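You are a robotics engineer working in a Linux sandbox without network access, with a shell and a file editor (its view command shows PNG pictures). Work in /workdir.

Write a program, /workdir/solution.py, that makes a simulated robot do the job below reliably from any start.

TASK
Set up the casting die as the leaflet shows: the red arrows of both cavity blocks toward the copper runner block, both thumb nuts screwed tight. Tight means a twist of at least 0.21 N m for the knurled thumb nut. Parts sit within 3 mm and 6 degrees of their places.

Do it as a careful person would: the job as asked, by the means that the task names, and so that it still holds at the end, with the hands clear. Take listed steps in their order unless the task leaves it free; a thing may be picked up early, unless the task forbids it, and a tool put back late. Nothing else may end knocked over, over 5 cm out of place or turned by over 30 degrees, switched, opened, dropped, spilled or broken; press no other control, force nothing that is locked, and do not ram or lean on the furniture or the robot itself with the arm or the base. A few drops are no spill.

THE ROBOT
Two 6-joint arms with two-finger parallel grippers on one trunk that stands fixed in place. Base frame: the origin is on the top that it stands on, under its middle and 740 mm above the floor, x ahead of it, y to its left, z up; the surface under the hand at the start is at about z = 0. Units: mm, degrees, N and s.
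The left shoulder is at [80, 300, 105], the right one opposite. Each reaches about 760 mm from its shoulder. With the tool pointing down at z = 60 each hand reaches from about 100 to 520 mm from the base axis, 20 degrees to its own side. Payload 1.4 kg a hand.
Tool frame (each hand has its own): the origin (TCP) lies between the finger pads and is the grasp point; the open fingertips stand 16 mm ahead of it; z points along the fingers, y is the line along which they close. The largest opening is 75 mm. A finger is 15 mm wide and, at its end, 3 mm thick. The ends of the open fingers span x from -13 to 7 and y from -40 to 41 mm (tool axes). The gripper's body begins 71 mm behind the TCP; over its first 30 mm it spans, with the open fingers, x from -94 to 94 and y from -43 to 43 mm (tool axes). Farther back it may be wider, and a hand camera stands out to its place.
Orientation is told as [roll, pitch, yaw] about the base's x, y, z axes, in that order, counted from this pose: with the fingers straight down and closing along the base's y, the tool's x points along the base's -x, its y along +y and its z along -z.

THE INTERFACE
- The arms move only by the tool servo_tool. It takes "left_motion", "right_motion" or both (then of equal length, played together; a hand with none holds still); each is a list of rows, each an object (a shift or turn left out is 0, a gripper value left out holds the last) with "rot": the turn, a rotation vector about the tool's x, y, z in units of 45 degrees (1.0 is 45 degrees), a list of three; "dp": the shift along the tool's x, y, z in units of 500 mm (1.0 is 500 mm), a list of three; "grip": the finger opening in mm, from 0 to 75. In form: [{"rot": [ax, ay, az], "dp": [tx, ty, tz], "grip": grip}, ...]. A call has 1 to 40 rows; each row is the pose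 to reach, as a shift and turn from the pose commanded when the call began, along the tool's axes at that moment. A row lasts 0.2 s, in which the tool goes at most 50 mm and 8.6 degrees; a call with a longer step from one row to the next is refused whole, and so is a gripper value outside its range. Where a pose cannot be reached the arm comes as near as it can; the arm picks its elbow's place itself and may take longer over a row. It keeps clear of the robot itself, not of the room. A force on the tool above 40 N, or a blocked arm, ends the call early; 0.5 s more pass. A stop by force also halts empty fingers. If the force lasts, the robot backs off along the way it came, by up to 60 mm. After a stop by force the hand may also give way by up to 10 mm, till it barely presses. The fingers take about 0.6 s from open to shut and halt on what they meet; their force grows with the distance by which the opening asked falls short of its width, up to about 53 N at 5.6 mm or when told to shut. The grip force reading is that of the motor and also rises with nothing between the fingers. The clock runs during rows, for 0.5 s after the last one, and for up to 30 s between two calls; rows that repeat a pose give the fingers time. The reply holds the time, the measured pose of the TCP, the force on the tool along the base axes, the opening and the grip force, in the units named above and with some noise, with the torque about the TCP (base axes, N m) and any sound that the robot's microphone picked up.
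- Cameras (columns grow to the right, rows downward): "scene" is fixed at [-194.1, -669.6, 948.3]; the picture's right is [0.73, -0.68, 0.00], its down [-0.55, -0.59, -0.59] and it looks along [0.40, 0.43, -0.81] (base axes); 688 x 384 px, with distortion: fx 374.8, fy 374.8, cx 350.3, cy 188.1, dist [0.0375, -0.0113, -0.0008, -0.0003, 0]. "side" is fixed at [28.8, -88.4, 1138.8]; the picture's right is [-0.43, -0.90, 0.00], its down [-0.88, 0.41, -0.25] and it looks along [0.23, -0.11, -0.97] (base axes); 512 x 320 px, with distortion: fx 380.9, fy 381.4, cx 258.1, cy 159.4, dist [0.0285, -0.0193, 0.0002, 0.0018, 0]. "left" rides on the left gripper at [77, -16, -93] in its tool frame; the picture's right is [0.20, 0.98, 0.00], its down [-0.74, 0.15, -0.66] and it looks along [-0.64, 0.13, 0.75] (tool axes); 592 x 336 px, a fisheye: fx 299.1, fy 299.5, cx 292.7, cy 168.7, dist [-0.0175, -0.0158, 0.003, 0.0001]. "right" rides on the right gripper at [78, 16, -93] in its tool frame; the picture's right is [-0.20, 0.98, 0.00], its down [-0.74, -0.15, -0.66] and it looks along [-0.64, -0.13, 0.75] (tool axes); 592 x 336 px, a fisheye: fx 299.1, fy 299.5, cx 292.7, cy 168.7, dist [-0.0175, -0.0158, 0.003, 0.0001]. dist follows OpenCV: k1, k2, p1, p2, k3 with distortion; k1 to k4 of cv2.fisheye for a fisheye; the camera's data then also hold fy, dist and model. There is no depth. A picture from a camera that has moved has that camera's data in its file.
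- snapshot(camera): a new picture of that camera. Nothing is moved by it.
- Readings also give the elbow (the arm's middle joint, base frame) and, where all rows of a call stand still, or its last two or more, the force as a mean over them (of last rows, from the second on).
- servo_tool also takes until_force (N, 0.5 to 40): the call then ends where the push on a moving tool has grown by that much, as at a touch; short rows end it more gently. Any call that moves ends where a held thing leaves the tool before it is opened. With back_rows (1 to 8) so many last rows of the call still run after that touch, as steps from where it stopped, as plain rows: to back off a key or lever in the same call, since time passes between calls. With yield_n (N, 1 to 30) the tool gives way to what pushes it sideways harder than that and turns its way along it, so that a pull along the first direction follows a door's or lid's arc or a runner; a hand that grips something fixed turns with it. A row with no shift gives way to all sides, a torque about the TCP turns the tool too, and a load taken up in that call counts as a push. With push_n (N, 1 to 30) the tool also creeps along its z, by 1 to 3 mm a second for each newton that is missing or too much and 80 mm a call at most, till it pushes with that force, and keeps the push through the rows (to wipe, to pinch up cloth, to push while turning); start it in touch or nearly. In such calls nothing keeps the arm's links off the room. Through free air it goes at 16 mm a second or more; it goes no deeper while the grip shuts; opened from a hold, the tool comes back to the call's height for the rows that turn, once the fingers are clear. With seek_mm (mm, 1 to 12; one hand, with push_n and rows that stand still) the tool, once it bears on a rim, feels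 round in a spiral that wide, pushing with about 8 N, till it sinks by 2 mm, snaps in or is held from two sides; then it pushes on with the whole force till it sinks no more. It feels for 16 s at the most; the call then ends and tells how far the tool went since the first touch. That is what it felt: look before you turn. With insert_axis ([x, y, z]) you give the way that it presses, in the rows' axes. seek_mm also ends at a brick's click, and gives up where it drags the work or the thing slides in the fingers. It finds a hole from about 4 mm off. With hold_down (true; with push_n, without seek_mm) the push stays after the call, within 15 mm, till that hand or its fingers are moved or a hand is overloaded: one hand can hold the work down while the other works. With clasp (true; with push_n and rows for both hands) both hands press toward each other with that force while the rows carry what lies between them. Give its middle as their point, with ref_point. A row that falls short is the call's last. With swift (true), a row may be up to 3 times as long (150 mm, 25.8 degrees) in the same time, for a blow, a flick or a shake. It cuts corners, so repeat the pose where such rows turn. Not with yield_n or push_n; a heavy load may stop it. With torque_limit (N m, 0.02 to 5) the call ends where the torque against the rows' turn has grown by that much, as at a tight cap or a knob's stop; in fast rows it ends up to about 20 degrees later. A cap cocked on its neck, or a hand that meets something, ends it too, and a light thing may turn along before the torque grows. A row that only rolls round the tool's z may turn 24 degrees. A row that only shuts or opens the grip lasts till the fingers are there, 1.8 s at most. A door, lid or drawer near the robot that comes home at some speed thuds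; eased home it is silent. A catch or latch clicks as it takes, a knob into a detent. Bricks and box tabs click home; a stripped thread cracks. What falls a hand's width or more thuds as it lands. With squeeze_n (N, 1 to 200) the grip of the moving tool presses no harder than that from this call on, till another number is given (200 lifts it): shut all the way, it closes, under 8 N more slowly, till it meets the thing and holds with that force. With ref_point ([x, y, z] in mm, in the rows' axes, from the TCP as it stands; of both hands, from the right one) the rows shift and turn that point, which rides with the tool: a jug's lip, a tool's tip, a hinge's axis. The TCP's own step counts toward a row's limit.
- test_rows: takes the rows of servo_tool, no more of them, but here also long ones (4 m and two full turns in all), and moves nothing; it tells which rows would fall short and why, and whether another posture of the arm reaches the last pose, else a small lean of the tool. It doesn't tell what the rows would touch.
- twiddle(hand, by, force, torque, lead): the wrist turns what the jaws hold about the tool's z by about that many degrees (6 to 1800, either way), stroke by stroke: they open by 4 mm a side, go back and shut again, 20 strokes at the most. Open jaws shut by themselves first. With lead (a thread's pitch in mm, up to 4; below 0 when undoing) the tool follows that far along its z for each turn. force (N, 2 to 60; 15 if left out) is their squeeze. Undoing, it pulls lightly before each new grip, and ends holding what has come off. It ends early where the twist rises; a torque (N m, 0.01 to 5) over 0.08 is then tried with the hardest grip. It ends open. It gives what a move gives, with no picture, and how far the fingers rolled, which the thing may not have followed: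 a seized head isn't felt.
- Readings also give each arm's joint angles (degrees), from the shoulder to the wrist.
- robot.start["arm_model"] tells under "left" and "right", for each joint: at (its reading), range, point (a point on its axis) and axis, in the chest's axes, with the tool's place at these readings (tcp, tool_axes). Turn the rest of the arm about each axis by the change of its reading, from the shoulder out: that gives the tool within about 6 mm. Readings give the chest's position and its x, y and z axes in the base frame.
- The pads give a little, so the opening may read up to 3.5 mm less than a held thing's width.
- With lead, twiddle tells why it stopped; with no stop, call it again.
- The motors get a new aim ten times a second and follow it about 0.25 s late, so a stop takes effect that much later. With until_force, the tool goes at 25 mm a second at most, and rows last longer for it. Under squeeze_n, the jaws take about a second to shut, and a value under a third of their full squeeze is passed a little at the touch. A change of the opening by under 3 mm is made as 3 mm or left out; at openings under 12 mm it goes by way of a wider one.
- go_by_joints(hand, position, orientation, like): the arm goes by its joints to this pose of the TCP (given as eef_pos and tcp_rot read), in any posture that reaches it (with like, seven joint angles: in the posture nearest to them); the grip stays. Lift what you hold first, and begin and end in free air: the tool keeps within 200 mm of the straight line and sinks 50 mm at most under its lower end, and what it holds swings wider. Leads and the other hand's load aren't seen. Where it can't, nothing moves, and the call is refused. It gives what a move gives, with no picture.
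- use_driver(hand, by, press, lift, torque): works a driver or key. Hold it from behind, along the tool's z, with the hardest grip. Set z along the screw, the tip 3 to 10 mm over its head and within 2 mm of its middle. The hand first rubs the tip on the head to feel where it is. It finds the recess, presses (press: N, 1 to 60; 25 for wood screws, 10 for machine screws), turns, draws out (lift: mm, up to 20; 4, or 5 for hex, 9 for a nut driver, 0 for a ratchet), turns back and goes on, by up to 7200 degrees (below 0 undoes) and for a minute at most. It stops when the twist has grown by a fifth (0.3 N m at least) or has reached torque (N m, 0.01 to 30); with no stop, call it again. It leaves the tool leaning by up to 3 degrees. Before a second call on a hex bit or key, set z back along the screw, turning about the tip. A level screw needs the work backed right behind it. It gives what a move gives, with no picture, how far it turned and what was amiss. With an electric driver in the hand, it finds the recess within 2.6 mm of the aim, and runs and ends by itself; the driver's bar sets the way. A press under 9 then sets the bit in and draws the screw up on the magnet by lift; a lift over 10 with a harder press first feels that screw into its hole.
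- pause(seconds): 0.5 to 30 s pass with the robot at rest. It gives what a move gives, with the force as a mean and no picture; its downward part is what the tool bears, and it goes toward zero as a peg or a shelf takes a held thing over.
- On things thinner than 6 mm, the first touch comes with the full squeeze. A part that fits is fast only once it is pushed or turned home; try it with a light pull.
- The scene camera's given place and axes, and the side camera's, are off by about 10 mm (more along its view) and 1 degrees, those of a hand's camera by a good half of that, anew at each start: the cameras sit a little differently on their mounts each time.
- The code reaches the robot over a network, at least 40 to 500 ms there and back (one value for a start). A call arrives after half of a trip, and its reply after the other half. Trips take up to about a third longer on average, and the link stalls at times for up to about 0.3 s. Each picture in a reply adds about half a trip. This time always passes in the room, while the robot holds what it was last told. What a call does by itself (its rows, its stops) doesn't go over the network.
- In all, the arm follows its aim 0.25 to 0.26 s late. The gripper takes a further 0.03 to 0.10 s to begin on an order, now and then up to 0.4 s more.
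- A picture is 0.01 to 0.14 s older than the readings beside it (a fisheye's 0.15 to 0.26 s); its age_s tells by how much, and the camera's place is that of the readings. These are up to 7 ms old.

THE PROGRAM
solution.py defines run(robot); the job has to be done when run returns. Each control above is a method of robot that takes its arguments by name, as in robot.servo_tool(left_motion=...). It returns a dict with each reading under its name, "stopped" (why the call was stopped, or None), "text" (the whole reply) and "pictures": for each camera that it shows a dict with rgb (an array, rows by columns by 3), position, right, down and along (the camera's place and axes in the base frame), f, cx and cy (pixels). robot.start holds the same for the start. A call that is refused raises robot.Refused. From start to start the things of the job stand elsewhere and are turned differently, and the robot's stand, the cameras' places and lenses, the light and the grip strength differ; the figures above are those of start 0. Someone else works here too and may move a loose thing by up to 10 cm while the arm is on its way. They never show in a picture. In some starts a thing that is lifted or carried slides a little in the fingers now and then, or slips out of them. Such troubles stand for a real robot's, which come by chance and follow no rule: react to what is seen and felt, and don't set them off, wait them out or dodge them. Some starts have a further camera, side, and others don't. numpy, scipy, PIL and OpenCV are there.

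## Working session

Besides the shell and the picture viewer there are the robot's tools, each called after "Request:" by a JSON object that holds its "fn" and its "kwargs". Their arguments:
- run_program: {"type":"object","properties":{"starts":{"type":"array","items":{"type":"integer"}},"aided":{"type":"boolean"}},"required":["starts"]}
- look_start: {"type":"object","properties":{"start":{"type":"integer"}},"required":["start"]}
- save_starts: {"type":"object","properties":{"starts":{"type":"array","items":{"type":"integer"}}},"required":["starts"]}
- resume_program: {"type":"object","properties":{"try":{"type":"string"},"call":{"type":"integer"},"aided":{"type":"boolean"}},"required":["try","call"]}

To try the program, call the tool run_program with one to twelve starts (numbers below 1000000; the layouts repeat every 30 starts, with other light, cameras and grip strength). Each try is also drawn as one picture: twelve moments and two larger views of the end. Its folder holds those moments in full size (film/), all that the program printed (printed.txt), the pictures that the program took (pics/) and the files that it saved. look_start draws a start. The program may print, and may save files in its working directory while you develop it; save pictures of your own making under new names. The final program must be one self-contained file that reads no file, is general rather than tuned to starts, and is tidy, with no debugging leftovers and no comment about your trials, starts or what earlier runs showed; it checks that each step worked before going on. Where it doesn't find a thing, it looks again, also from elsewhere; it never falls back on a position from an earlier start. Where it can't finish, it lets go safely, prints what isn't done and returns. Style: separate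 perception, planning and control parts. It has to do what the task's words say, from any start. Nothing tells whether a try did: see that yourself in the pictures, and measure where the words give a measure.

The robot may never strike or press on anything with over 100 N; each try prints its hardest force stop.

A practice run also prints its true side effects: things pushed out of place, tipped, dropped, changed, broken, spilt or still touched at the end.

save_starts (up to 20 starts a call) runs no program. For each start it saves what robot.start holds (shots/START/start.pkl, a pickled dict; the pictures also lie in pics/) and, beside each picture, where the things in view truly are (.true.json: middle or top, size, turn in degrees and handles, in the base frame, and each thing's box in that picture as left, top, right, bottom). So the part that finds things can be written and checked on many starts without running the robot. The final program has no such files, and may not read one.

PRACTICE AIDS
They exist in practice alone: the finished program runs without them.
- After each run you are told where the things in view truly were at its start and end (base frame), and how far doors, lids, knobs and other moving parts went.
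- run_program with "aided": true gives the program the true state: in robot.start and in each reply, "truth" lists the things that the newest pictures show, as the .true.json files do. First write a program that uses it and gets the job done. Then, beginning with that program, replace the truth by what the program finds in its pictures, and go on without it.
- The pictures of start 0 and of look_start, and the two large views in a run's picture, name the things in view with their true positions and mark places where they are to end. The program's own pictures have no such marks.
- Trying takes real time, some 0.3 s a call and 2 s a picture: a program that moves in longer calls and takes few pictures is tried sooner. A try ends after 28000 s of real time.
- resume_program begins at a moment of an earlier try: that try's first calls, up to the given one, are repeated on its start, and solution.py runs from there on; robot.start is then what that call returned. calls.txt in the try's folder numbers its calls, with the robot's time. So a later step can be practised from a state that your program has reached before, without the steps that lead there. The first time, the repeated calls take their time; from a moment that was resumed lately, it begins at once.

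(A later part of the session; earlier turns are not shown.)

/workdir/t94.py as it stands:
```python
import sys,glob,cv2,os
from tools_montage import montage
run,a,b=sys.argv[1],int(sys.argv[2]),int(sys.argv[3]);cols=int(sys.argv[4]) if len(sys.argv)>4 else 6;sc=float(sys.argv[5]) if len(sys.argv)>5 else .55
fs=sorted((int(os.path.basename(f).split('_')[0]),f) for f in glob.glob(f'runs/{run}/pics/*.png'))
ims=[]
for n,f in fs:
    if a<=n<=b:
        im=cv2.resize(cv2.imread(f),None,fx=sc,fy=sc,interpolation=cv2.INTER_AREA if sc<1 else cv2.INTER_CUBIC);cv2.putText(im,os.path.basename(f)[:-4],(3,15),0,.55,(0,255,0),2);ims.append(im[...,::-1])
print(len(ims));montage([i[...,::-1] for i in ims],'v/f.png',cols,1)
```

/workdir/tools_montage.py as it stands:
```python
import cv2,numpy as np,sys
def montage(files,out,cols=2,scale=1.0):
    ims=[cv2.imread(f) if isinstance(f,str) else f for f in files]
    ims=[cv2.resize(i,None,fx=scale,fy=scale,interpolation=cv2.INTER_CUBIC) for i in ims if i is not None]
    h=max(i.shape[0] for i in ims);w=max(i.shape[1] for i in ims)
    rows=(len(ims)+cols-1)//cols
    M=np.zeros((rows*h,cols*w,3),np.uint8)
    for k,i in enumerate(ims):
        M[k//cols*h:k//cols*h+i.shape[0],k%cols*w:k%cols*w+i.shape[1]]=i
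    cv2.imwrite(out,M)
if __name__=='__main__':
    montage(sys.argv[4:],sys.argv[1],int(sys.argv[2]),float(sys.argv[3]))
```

View /workdir/v/f.png

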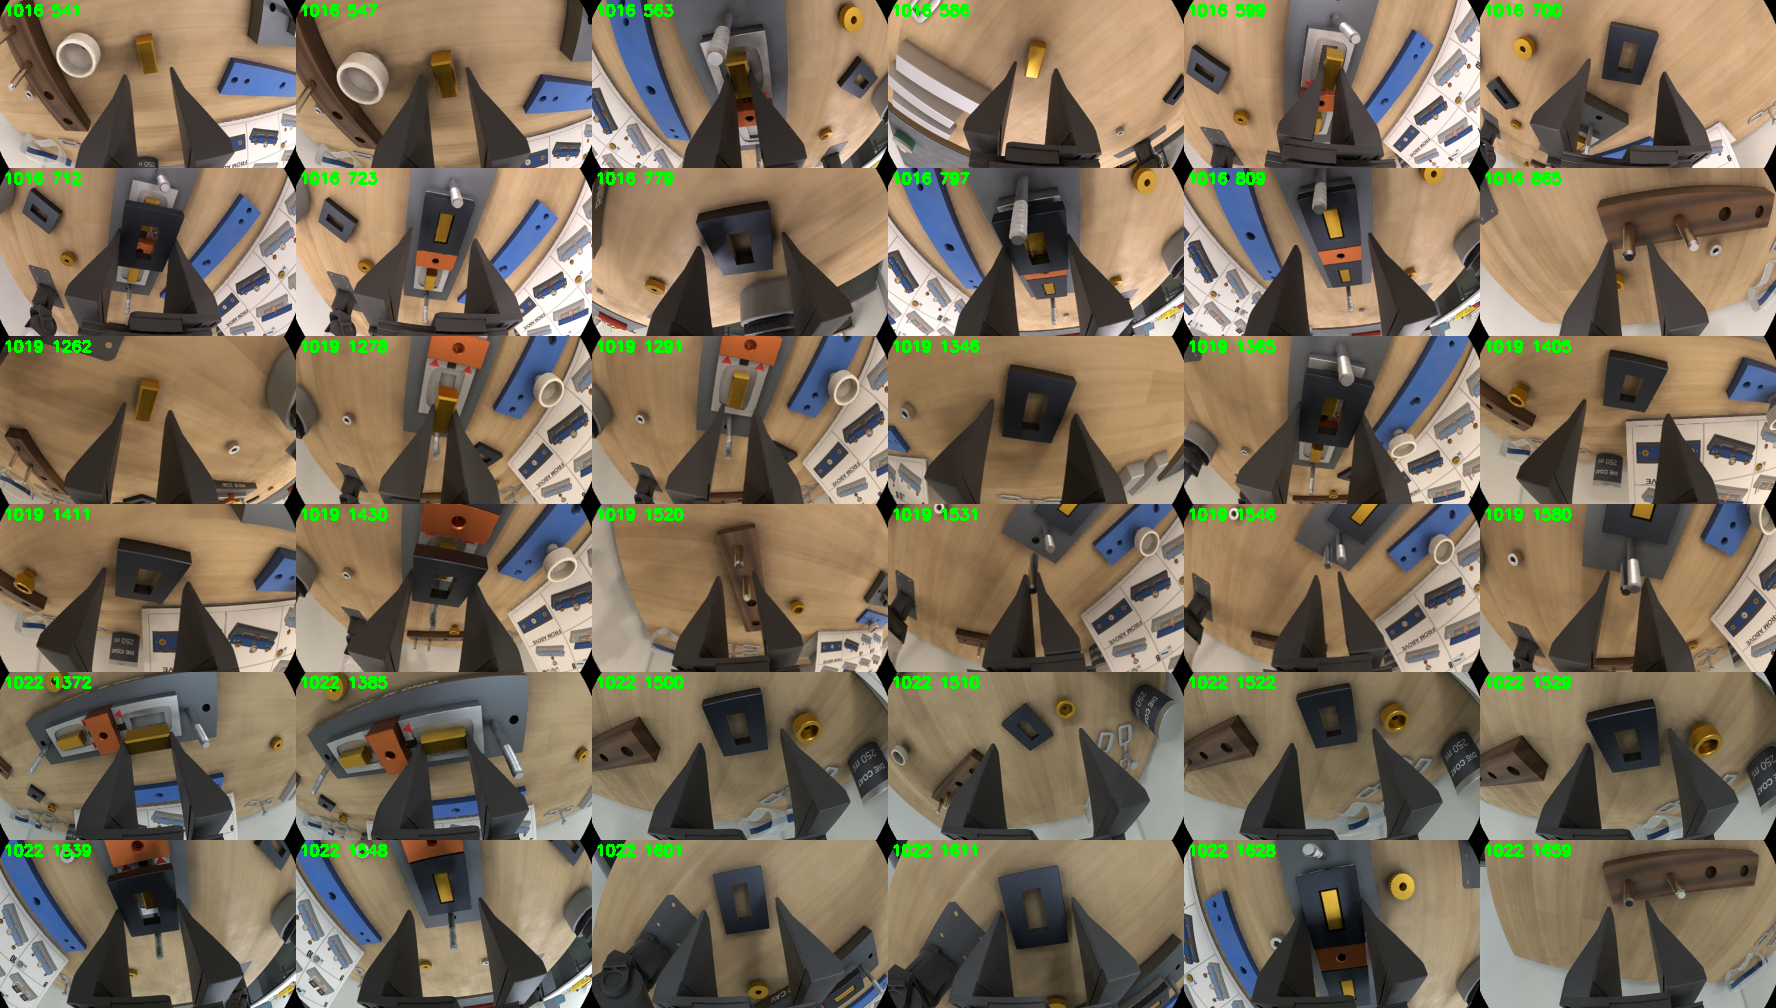

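```bash
cd /workdir && cat src/62_hand.py
```

```text
# ======================================================================================
# Control: one hand
# ======================================================================================

NUDGED = np.array([1.5, 1.5, 0.05, 0.05, 0.05, 1.5])
MISPLACED = np.array([8, 8, 0, 0, 0, 8])
IN_HAND = np.array([1.2, 0.3, 1.2, 0.7, 2.5, 0.7])
HELD_ASKEW = np.array([2.5, 1.0, 2.0, 5, 5, 6])


class Hand:
    """An arm with its camera: it looks, takes parts and puts them down."""

    def __init__(self, arm, world, eyes, bench):
        self.arm, self.side, self.world, self.eyes, self.bench = arm, arm.side, world, eyes, bench
        self.load, self.held_gap, self.taken_from = None, 0.0, None

    def sync(self):
        self.world.set_posture(self.side, *self.arm.posture)

    def picture(self):
        data = self.arm.robot.snapshot(camera=self.side)["pictures"][self.side]
        picture = Picture(data, self.side, self.arm.posture, self.arm.gap)
        self.eyes.enter(picture)
        return picture

    def look(self, *bodies):
        """Takes a picture and follows these bodies in it, and those round them."""
        self.last = self.picture()
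        eye = self.world.camera(self.side)[0][:3, 3]
        others = [body for body in self.world.bodies
                  if body not in bodies and length(self.world.pose(body)[:3, 3] - eye) < 260 + body.kind.size[0] / 2]
        self.last.shown = self.eyes.follow(self.last, [*others, *bodies])
        return self.last.shown

    def make_sure_of(self, body):
        if not self.look(body).get(body, True) and not body.fitted:
            self.world.shake(body, MISPLACED)
            if not self.eyes.follow(self.last, [body]).get(body):
                raise Trouble(f"the {body.kind.name} isn't where it was", body)

    def posture_for(self, tool, near=True):
        """The posture for a pose of the tool; at a joint's limit the tool leans a little."""
        seed = self.arm.goal if near else None
        for lean, angle in [(0, 0), *itertools.product((2, 4, 7), range(0, 360, 45))]:
            joints = self.world.solve(self.side, tool @ turn(*lean * heading(angle)), seed, margin=1.0)
            if joints is not None:
                return joints
        raise Barred(f"the {self.side} arm can't reach a pose")

    def holding(self, pose):
        """The tool's pose at which the load is at this pose."""
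        return pose @ inverse(self.world.pose(self.load)) @ self.world.pose(self.side)

    @property
    def carried(self):
        """The load's shape and its pose in the hand, or None."""
        return self.load and (self.load.kind.shape, inverse(self.holding(np.eye(4))))

    def check(self, finished):
        self.sync()
        if self.load and self.arm.gap < self.held_gap - 4:
            body, self.load = self.load, None
            self.arm.bear(0.0)
            raise Trouble(f"the {body.kind.name} slipped out of the hand", body)
        if not finished:
            raise Trouble(f"the {self.side} arm was stopped: {self.arm.reply['stopped']}")

    def open_to(self, opening):
        """Sets the empty fingers to an opening. Where it is cramped, the hand rises before they spread."""
        arm = self.arm
        if not self.load and abs(opening - arm.gap) > 3.5:
            room = min(Space(self.world, self.bench, self.side).room(arm.goal, opening))
            if opening > arm.gap and (room < 8 or arm.near_itself(arm.goal)):
                self.fly(raised(arm.goal, 0.5))
            self.check(arm.grip(opening))

    def way_to(self, joints, opening=None):
        """The corners of a free way to a posture, or None. The robot's guard goes by the opening at a move's start."""
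        arm = self.arm
        arm.realign()
        if opening and arm.near_itself(joints):
            self.open_to(opening)
        return Space(self.world, self.bench, self.side).route(
            arm.goal, joints, max(arm.gap, opening or 0), self.carried,
            passes=lambda corners: not arm.test(arm.path_by(corners))[0])

    def fly(self, joints, opening=None, corners=None):
        corners = corners or self.way_to(joints, opening)
        if corners is None:
            raise Barred(f"there is no free way for the {self.side} arm")
        self.check(self.arm.travel(corners, opening))
        self.arm.realign()

    def ease(self, *tools, **manner):
        """Goes slowly through these poses of the tool, in straight lines."""
        corners, start = [], self.world.true_forward(self.side, self.arm.goal)[0]
        for tool in tools:
            twist = to_twist(inverse(start) @ tool)
            count = 1 + int(max(length(twist[:3]) / 15, length(twist[3:]) / 2.5))
            corners += [self.posture_for(start @ from_twist(twist * (k + 1) / count)) for k in range(count)]
            start = tool
        self.check(self.arm.creep(corners, **manner))

    def settle(self, *tools, stride=3.0, shake=1.9):
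        """Like `ease`, for a pose in free air; what the arm then lacks tells how much it droops."""
        self.ease(*tools, stride=stride, shake=shake, fading=18)
        self.arm.learn()

    def take(self, move):
        """Grips the move's body and lifts it."""
        world, body, kind = self.world, move.body, move.body.kind
        depth, lift = (measure(kind, world.pose(body), move.grasp) for measure in (depth_of, lift_for))

        def above(height):
            return shift(z=height) @ world.pose(body) @ move.grasp

        self.fly(self.posture_for(above(lift), near=False), move.opening)
        world.shake(body, IN_SEAT if body.fitted else NUDGED)
        self.make_sure_of(body)
        self.settle(above(depth + 9), stride=4)
        self.make_sure_of(body)
        body.handled = True
        for tries, shake in enumerate((1.9, 1.9, 2.2, 2.6, 2.6)):
            self.settle(above(0), shake=shake)
            self.look(body)
            miss = to_twist(inverse(above(0)) @ world.pose(self.side))
            if np.all(np.abs(miss[:3]) < np.array([1.2, 2.0, 1.5]) * (1 + 0.5 * (tries > 1))):
                break
        if np.any(np.abs(miss[:3]) > (3.5, 4.5, 3.5)):
            raise Trouble(f"the {self.side} hand doesn't get to the {kind.name}")
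        self.check(self.arm.grip(0))
        if not move.holds_at(self.arm.gap):
            raise Trouble(f"the fingers closed to {self.arm.gap} mm on the {kind.name}", None if body.fitted else body)
        lifted, tool, self.taken_from = above(lift), world.pose(self.side), world.pose(body)
        world.put(body, tool @ from_twist(-miss * (1, 0, 1, 0, 1, 0)) @ inverse(move.grasp), self.side,
                  HELD_ASKEW if move.askew else IN_HAND, tool)
        self.load, self.held_gap = body, self.arm.gap
        self.arm.bear(kind.weight, inverse(move.spin @ move.grasp)[:3, 3])
        self.ease(lifted, stride=3, fading=2)

    def see_load(self, *others):
        """Looks where the load is in the hand; it may have slid. As it is surely there, a faint match will do."""
        load = self.load
        if not (self.look(load, *others).get(load, True) or self.eyes.follow(self.last, [load], 1.35).get(load)):
            raise Trouble(f"the {load.kind.name} isn't seen in the hand")

    def release(self):
        """Takes all strain off the load and lets go of it where it stands."""
        self.arm.bear(0.0)
        self.arm.goal = self.arm.joints.copy()
        self.check(self.arm.creep([], shake=1.4, fading=5))
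        self.check(self.arm.grip(self.arm.gap + 10))
        self.load = None

    def back_off(self):
        """After a trouble: eases an empty grip and rises straight up till the hand is in free air."""
        self.sync()
        if np.abs(self.arm.joints - self.arm.goal).max() > 2.5:
            self.arm.goal = self.arm.joints.copy()
        if not self.load and self.arm.squeeze > 3:
            self.arm.grip(self.arm.gap + 11)
        space = Space(self.world, self.bench, self.side)
        start = self.world.pose(self.side)
        for height in range(0, 100, 10):
            joints = self.world.solve(self.side, shift(z=height) @ start, self.arm.goal, margin=1.0)
            if joints is None:
                height -= 10
                break
            if min(space.room(joints, self.arm.gap, self.carried)) > 16:
                break
        for aside in [(0, 0), *(10 * heading(angle) for angle in range(0, 360, 45))] if height > 0 else []:
            with contextlib.suppress(Barred):
                return self.ease(shift(*aside, height) @ start, stride=3, fading=2)

    def put_down(self, move):
        """Sets the load on the bench; returns whether it has surely come to rest as planned."""
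        body, goal = self.load, move.goal @ move.spin
        aim = tipped(body.kind, goal, move.grasp)
        lift = shift(z=lift_for(body.kind, goal, move.grasp))
        self.fly(self.posture_for(self.holding(lift @ aim), near=False))
        seen = self.look(body).get(body, True)
        self.ease(self.holding(aim), push=2 * DOWN, fading=0, stay=2)
        off = (self.world.pose(body) - aim)[:2, 3]
        self.release()
        self.world.put(body, body.kind.on_floor(shift(*off) @ move.goal), None, ON_BENCH * (0.3, 0.3, 1, 1, 1, 0.5))
        self.ease(lift @ self.world.pose(self.side), stride=4, fading=2)
        body.trust = 1.0
        return self.look(body).get(body, True) and seen and aim is goal and not move.askew and not toppled(move.goal)
```

```bash
cd /workdir && cat src/60_arm.py
```

```text
# ======================================================================================
# Control: one arm
# ======================================================================================

DITHER = np.array([0.55, 1.25, -1.05, 0.7, 0.9, 0.85])
DROOP = np.array([0.0, 0.22, 0.15, 0, 0, 0])
STIFFNESS = np.array([80, 80, 80, 10, 10, 10]) * RAD    # N m a degree
JOINT_FRICTION_TORQUE = 0.06                            # what the reading shows of it in a roll, N m
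FULL_SQUEEZE = 200
MOST_ROWS = 40
DOWN = np.array([0.0, 0.0, -1.0])


class Arm:
    """Plays joint paths through servo_tool and keeps track of what was commanded.

    `aim` is the last command and `goal` the readings that it was meant to bring about. They differ
    by how far the joints give way to the load's `weight`, to a `push`, and by their `droop`.
    After a move that fell short the arm is `adrift`: its last command is known only roughly.
    """

    def __init__(self, robot, side):
        self.robot, self.side = robot, side
        self.chain = Chain(robot.start, side)
        self.read(robot.start)
        self.aim, self.goal, self.droop = self.joints.copy(), self.joints.copy(), DROOP.copy()
        self.push, self.adrift = np.zeros(3), False
        self.tested = []
        self.bear(0.0)

    def call(self, control, **arguments):
        try:
            self.read(getattr(self.robot, control)(**arguments))
        except self.robot.Refused as refusal:
            self.goal = self.joints.copy()
            raise Trouble(f"a move of the {self.side} arm was refused: {refusal}") from refusal

    def read(self, reply):
        """Takes in a reply. The joint angles and the tool's pose are rounded, so both are used."""
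        joints = np.array(reply[f"{self.side}_joint angles"])[MOVING_JOINTS]
        self.reading = shift(*reply[f"{self.side}_eef_pos"])
        self.reading[:3, :3] = Rotation.from_euler("xyz", reply[f"{self.side}_tcp_rot"], degrees=True).as_matrix()
        self.reading = self.reading @ TOOL_DOWN
        pose, twists = self.chain.forward(joints)
        weights = np.array([0.5, 0.5, 0.5, 1, 1, 1])
        design = np.vstack([adjoint(inverse(pose)) @ twists * weights[:, None], np.eye(6)])
        misfit = np.concatenate([to_twist(inverse(pose) @ self.reading) * weights, np.zeros(6)])
        self.joints = joints + np.linalg.lstsq(design, misfit, rcond=None)[0]
        self.gap, self.squeeze = reply[f"{self.side}_finger_gap"], reply[f"{self.side}_finger_force"]
        self.torque, self.reply = reply[f"{self.side}_ft_torque"], reply

    @property
    def posture(self):
        """The joint angles, and how far each trails its command."""
        return self.joints.copy(), self.goal - self.joints

    def bear(self, weight, point=(0, 0, 0)):
        """Tells about what the load weighs, and where its foot is in the tool's frame."""
        self.weight, self.weight_doubt, self.point = weight, (0.3 * weight) ** 2, point

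    def give(self, joints, force):
        """How far the joints give way to a force on the load."""
        pose, twists = self.chain.forward(joints)
        moments = twists[:3] / RAD + np.cross(twists[3:].T, apply(pose, self.point)).T
        return force @ moments / 1000 / STIFFNESS

    def command_for(self, joints, push):
        return joints - self.droop + self.give(joints, push - self.weight * DOWN)

    def learn(self):
        """Puts what the arm lacks after coming to rest in free air down to its load and its droop."""
        lack, pattern = self.joints - self.goal, self.give(self.joints, DOWN)
        gain = pattern / (0.25 * FRICTION_LAG) ** 2
        self.weight_doubt /= 1 + self.weight_doubt * gain @ pattern
        more = self.weight_doubt * gain @ lack
        self.weight += more
        self.droop += 0.2 * (lack - more * pattern)

    def jump(self, joints):
        """Goes by go_by_joints, after which the commanded pose is known again."""
        aim = joints - DROOP + self.give(joints, -self.weight * DOWN)
        target = self.chain.pose(aim)
        angles = Rotation.from_matrix((target @ TOOL_DOWN)[:3, :3]).as_euler("xyz", degrees=True)
        self.call("go_by_joints", hand=self.side, position=target[:3, 3].tolist(), orientation=angles.tolist(),
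                  like=np.insert(aim, 2, 0.0).tolist())
        self.aim, self.goal, self.droop = aim, np.array(joints), DROOP.copy()
        self.push, self.adrift = np.zeros(3), False

    def realign(self):
        """To be called in free air. That a command was cut short may show only in where the arm comes to rest."""
        slack = FRICTION_LAG + 1.1 + 0.4 * np.abs(self.give(self.goal, self.weight * DOWN))
        if self.adrift or np.any(np.abs(self.joints - self.goal) > slack) or np.abs(self.droop - DROOP).max() > 0.55:
            with contextlib.suppress(Trouble):
                self.jump(self.goal)

    def rows(self, path, grip=None):
        start, twists = inverse(self.chain.pose(self.aim)), [np.zeros(6)]
        for joints in path:
            twist = to_twist(start @ self.chain.pose(joints))
            if length(twist[3:] - twists[-1][3:]) > 180:
                twist[3:] *= 1 - 360 / length(twist[3:])
            twists.append(twist)
        extra = {} if grip is None else {"grip": float(np.clip(grip, 0, OPEN))}
        return [{"dp": (twist[:3] / 500).tolist(), "rot": (twist[3:] / 45).tolist(), **extra} for twist in twists[1:]]

    def near_itself(self, joints):
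        """Whether the robot's guard against meeting itself may be in the way at a posture."""
        place = self.chain.pose(joints)[:2, 3]
        return joints[2] > 112 or length(place) < 200 or length(place - self.chain.foot[:2] * (1, -1)) < 330

    def test(self, path):
        """The indices of the rows that would fall short, and whether the last one can't be reached at all."""
        if not any(map(self.near_itself, path)):
            return [], False
        picked = np.unique(np.linspace(0, len(path) - 1, MOST_ROWS).round().astype(int))
        text = self.robot.test_rows(**{f"{self.side}_motion": self.rows(np.array(path)[picked])})["text"]
        short = re.search(r"short: row ([\d, ]+)", text)
        return [picked[int(number) - 1] for number in re.findall(r"\d+", short[1])] if short else [], "no clear" in text

    def known_hampering(self, joints, gap):
        """What the guard is known to cost at a posture with the fingers this far open, or None."""
        costs = (cost for other, width, cost in self.tested
                 if np.abs(other - joints).max() < 1.5 and abs(width - gap) < 4)
        return next(costs, None) if self.near_itself(joints) else 0.0

    def hampering(self, joints):
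        """What the guard costs at a posture with the fingers as they are: 0, some if it cuts the tremor, or inf."""
        cost = self.known_hampering(joints, self.gap)
        if cost is None:
            way = [raised(self.aim, 0.5), *np.linspace(raised(self.aim, 1), raised(joints, 1), 12),
                   *(raised(joints, share) for share in (0.7, 0.4, 0.2, 0.1))]
            wide, narrow = ([joints + size * DITHER, joints, joints - size * DITHER, joints] for size in (2.5, 1.1))
            short, barred = self.test([self.command_for(row, np.zeros(3)) for row in way + narrow + wide])
            astray = short and short[0] < len(way) - 3
            cost = np.inf if barred or (short and not astray and short[0] < len(way + narrow)) else 2.0 * bool(short)
            self.tested.append((joints, self.gap, cost))
        return cost

    def play(self, path, grip=None, **options):
        """Commands these postures, one a row unless that is too far; returns whether all of them were played."""
        path = [joints for start, end in zip([self.aim, *path], path) for joints in self.chain.steps(start, end, 49)]
        for first in range(0, len(path), MOST_ROWS):
            piece = path[first:first + MOST_ROWS]
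            self.call("servo_tool", **{f"{self.side}_motion": self.rows(piece, grip)}, **options)
            if self.reply["stopped"]:
                self.aim, self.goal = self.joints.copy(), self.joints.copy()
                return False
            if "out of reach" in self.reply["text"]:
                self.aim, self.goal, self.adrift = self.command_for(self.joints, self.push), self.joints.copy(), True
                raise Barred(f"the {self.side} arm fell short of a pose")
            self.aim = np.array(piece[-1])
        return True

    def play_any(self, paths, goal, push, grip, **options):
        """Plays the first of these paths to a goal that the robot would finish."""
        for path in paths:
            short, barred = self.test(path)
            if barred:
                break
            if not short:
                self.goal, self.push = np.array(goal), np.array(push, float)
                return self.play(path, grip, **options)
        raise Barred(f"the {self.side} arm would meet the robot itself")

    def path_by(self, corners, push=(0, 0, 0), stride=30):
        """The commands for going briskly by these postures; each joint is led by as much as friction holds it."""
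        path = []
        for start, end in zip([self.goal, *corners], corners):
            lead = np.clip((end - start) / 0.5, -1, 1) * FRICTION_LAG * 0.9
            path += [self.command_for(joints, np.array(push)) + lead for joints in self.chain.steps(start, end, stride)]
        return path + path[-1:] * 4

    def travel(self, corners, grip=None, push=(0, 0, 0), stride=30):
        return self.play_any([self.path_by(corners, push, stride)], corners[-1], push, grip)

    def creep(self, corners, stride=2.5, shake=1.7, fading=12, push=(0, 0, 0), stay=0, grip=None, **options):
        """Goes slowly by these postures while a small tremor, which fades at the end, undoes the friction.

        Meanwhile the push changes to `push`; then the tremor goes on for `stay` rows.
        """
        path, goal = [], [self.goal, *corners][-1]
        for start, end in zip([self.goal, *corners], corners):
            path += list(self.chain.steps(start, end, stride))
        path += [goal] * max(int(length(self.push - push) / 1.5) + 1 - len(path), 0)
        path = [self.command_for(*row) for row in zip(path, np.linspace(self.push, push, len(path) + 1)[1:])]
        still = np.zeros(3 if 0 < fading < 8 else 1)
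        sizes = np.concatenate([np.full(len(path) + stay, shake), np.linspace(shake, 0.6, fading), still])
        path += path[-1:] * (len(sizes) - len(path))
        signs = (-1) ** np.arange(len(sizes))
        tremors = (np.outer(np.minimum(sizes, most) * signs, DITHER) for most in (shake, 1.3, 0.8, 0))
        return self.play_any((path + tremor for tremor in tremors), goal, push, grip, **options)

    def grip(self, opening, squeeze=FULL_SQUEEZE):
        return self.play([self.aim] * 2, opening, squeeze_n=squeeze)
```

```bash
cd /workdir && ls runs/052_start1013/pics | grep png | sed 's/_.*//' | sort -n | tr '\n' ' ' | cut -c1-2000; python3 t94.py 052_start1013 2450 3200 8 0.4
```

```text
000 000 000 000 004 007 009 013 016 020 024 027 030 033 035 038 040 044 046 049 052 056 059 063 066 069 072 074 077 079 085 087 090 094 096 099 200 203 206 209 216 224 227 241 248 414 418 421 429 435 447 453 495 504 510 515 587 590 593 603 608 614 619 847 850 852 856 862 864 871 873 879 883 1358 1361 1364 1373 1381 1392 1395 1398 1403 1408 1414 1418 1510 1513 1516 1522 1526 1528 1531 1535 1575 1578 1581 1591 1595 1598 1603 1696 1699 1702 1709 1718 1727 1733 1757 1760 1763 1772 1780 1783 1792 1798 1847 1849 1851 1855 1859 1865 1869 2052 2055 2058 2061 2070 2075 2077 2083 2087 2136 2139 2142 2148 2152 2158 2162 2295 2297 2299 2301 2303 2308 2313 2320 2324 2404 2407 2410 2413 2416 2419 2422 2504 2508 2512 2524 2532 2544 2546 2551 2593 2597 2600 2608 2613 2620 2624 2660 2663 2666 2675 2680 2685 2701 2710 2719 2730 2739 2748 2758 2767 2782 2785 2789 2814 2817 2823 2829 2835 2841 2847 2857 2860 2866 2872 2878 2884 2890 2901 2904 2910 2916 2923 2929 2935 2944 2947 2953 2959 2965 2971 2977 2987 2990 2996 3002 3008 3014 3020 3034 3195 3198 3201 3208 3216 3228 3231 3234 3237 3245 3250 3258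 3270 3280 3289 3298 3308 3317 3326 3347 3349 3351 3356 3365 3375 3385 3387 3389 3394 3404 3413 3427 3441 3450 3452 3458 3469 3471 3477 
70
```

```bash
cd /workdir && python3 t94.py 052_start1013 2780 3260 8 0.4; sed -n '2740,2800p' runs/052_start1013/calls.txt | tr '\n' ';' | cut -c1-1500; ls runs/052_start1013/pics | grep 2847; cat runs/052_start1013/pics/2847*.json | cut -c1-600
```

```text
51
2740 2492.2 s test_rows;2741 2492.3 s test_rows;2742 2492.3 s test_rows;2743 2492.4 s test_rows;2744 2493.4 s go_by_joints;2745 2493.5 s test_rows;2746 2493.6 s test_rows;2747 2495.6 s servo_tool;2748 2495.6 s snapshot;2749 2495.8 s test_rows;2750 2501.0 s servo_tool;2751 2501.0 s snapshot;2752 2501.2 s test_rows;2753 2501.2 s test_rows;2754 2501.3 s test_rows;2755 2501.4 s test_rows;2756 2507.3 s servo_tool;2757 2507.4 s snapshot;2758 2507.5 s test_rows;2759 2507.6 s test_rows;2760 2507.7 s test_rows;2761 2507.7 s test_rows;2762 2512.3 s servo_tool;2763 2512.4 s snapshot;2764 2512.5 s test_rows;2765 2512.6 s test_rows;2766 2512.6 s test_rows;2767 2512.7 s test_rows;2768 2517.3 s servo_tool;2769 2517.3 s snapshot;2770 2517.5 s test_rows;2771 2517.5 s test_rows;2772 2517.6 s test_rows;2773 2517.7 s test_rows;2774 2522.2 s servo_tool;2775 2522.3 s snapshot;2776 2522.4 s test_rows;2777 2522.5 s test_rows;2778 2522.6 s test_rows;2779 2522.6 s test_rows;2780 2527.2 s servo_tool;2781 2527.2 s snapshot;2782 2527.4 s test_rows;2783 2527.4 s test_rows;2784 2527.5 s test_rows;2785 2531.5 s servo_tool;2786 2531.8 s test_rows;2787 2532.9 s go_by_joints;2788 2532.9 s test_rows;2789 2533.0 s test_rows;2790 2534.6 s servo_tool;2791 2534.6 s snapshot;2792 2534.8 s test_rows;2793 2539.9 s servo_tool;2794 2540.0 s snapshot;2795 2540.2 s test_rows;2796 2540.2 s test_rows;2797 2540.3 s test_rows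;2798 2540.3 s test_rows;2799 2546.3 s servo_tool;2800 2546.4 s snapshot;
2847_left.json
2847_left.png
{"position": [6.5, -184.7, 127.8], "right": [-0.4066, 0.9111, -0.0675], "down": [0.687, 0.3536, 0.6348], "along": [0.6023, 0.2117, -0.7697], "f": 299.1, "cx": 292.7, "cy": 168.7, "fy": 299.5, "dist": [-0.0175, -0.0158, 0.003, 0.0001], "model": "fisheye", "age_s": 0.188}
```

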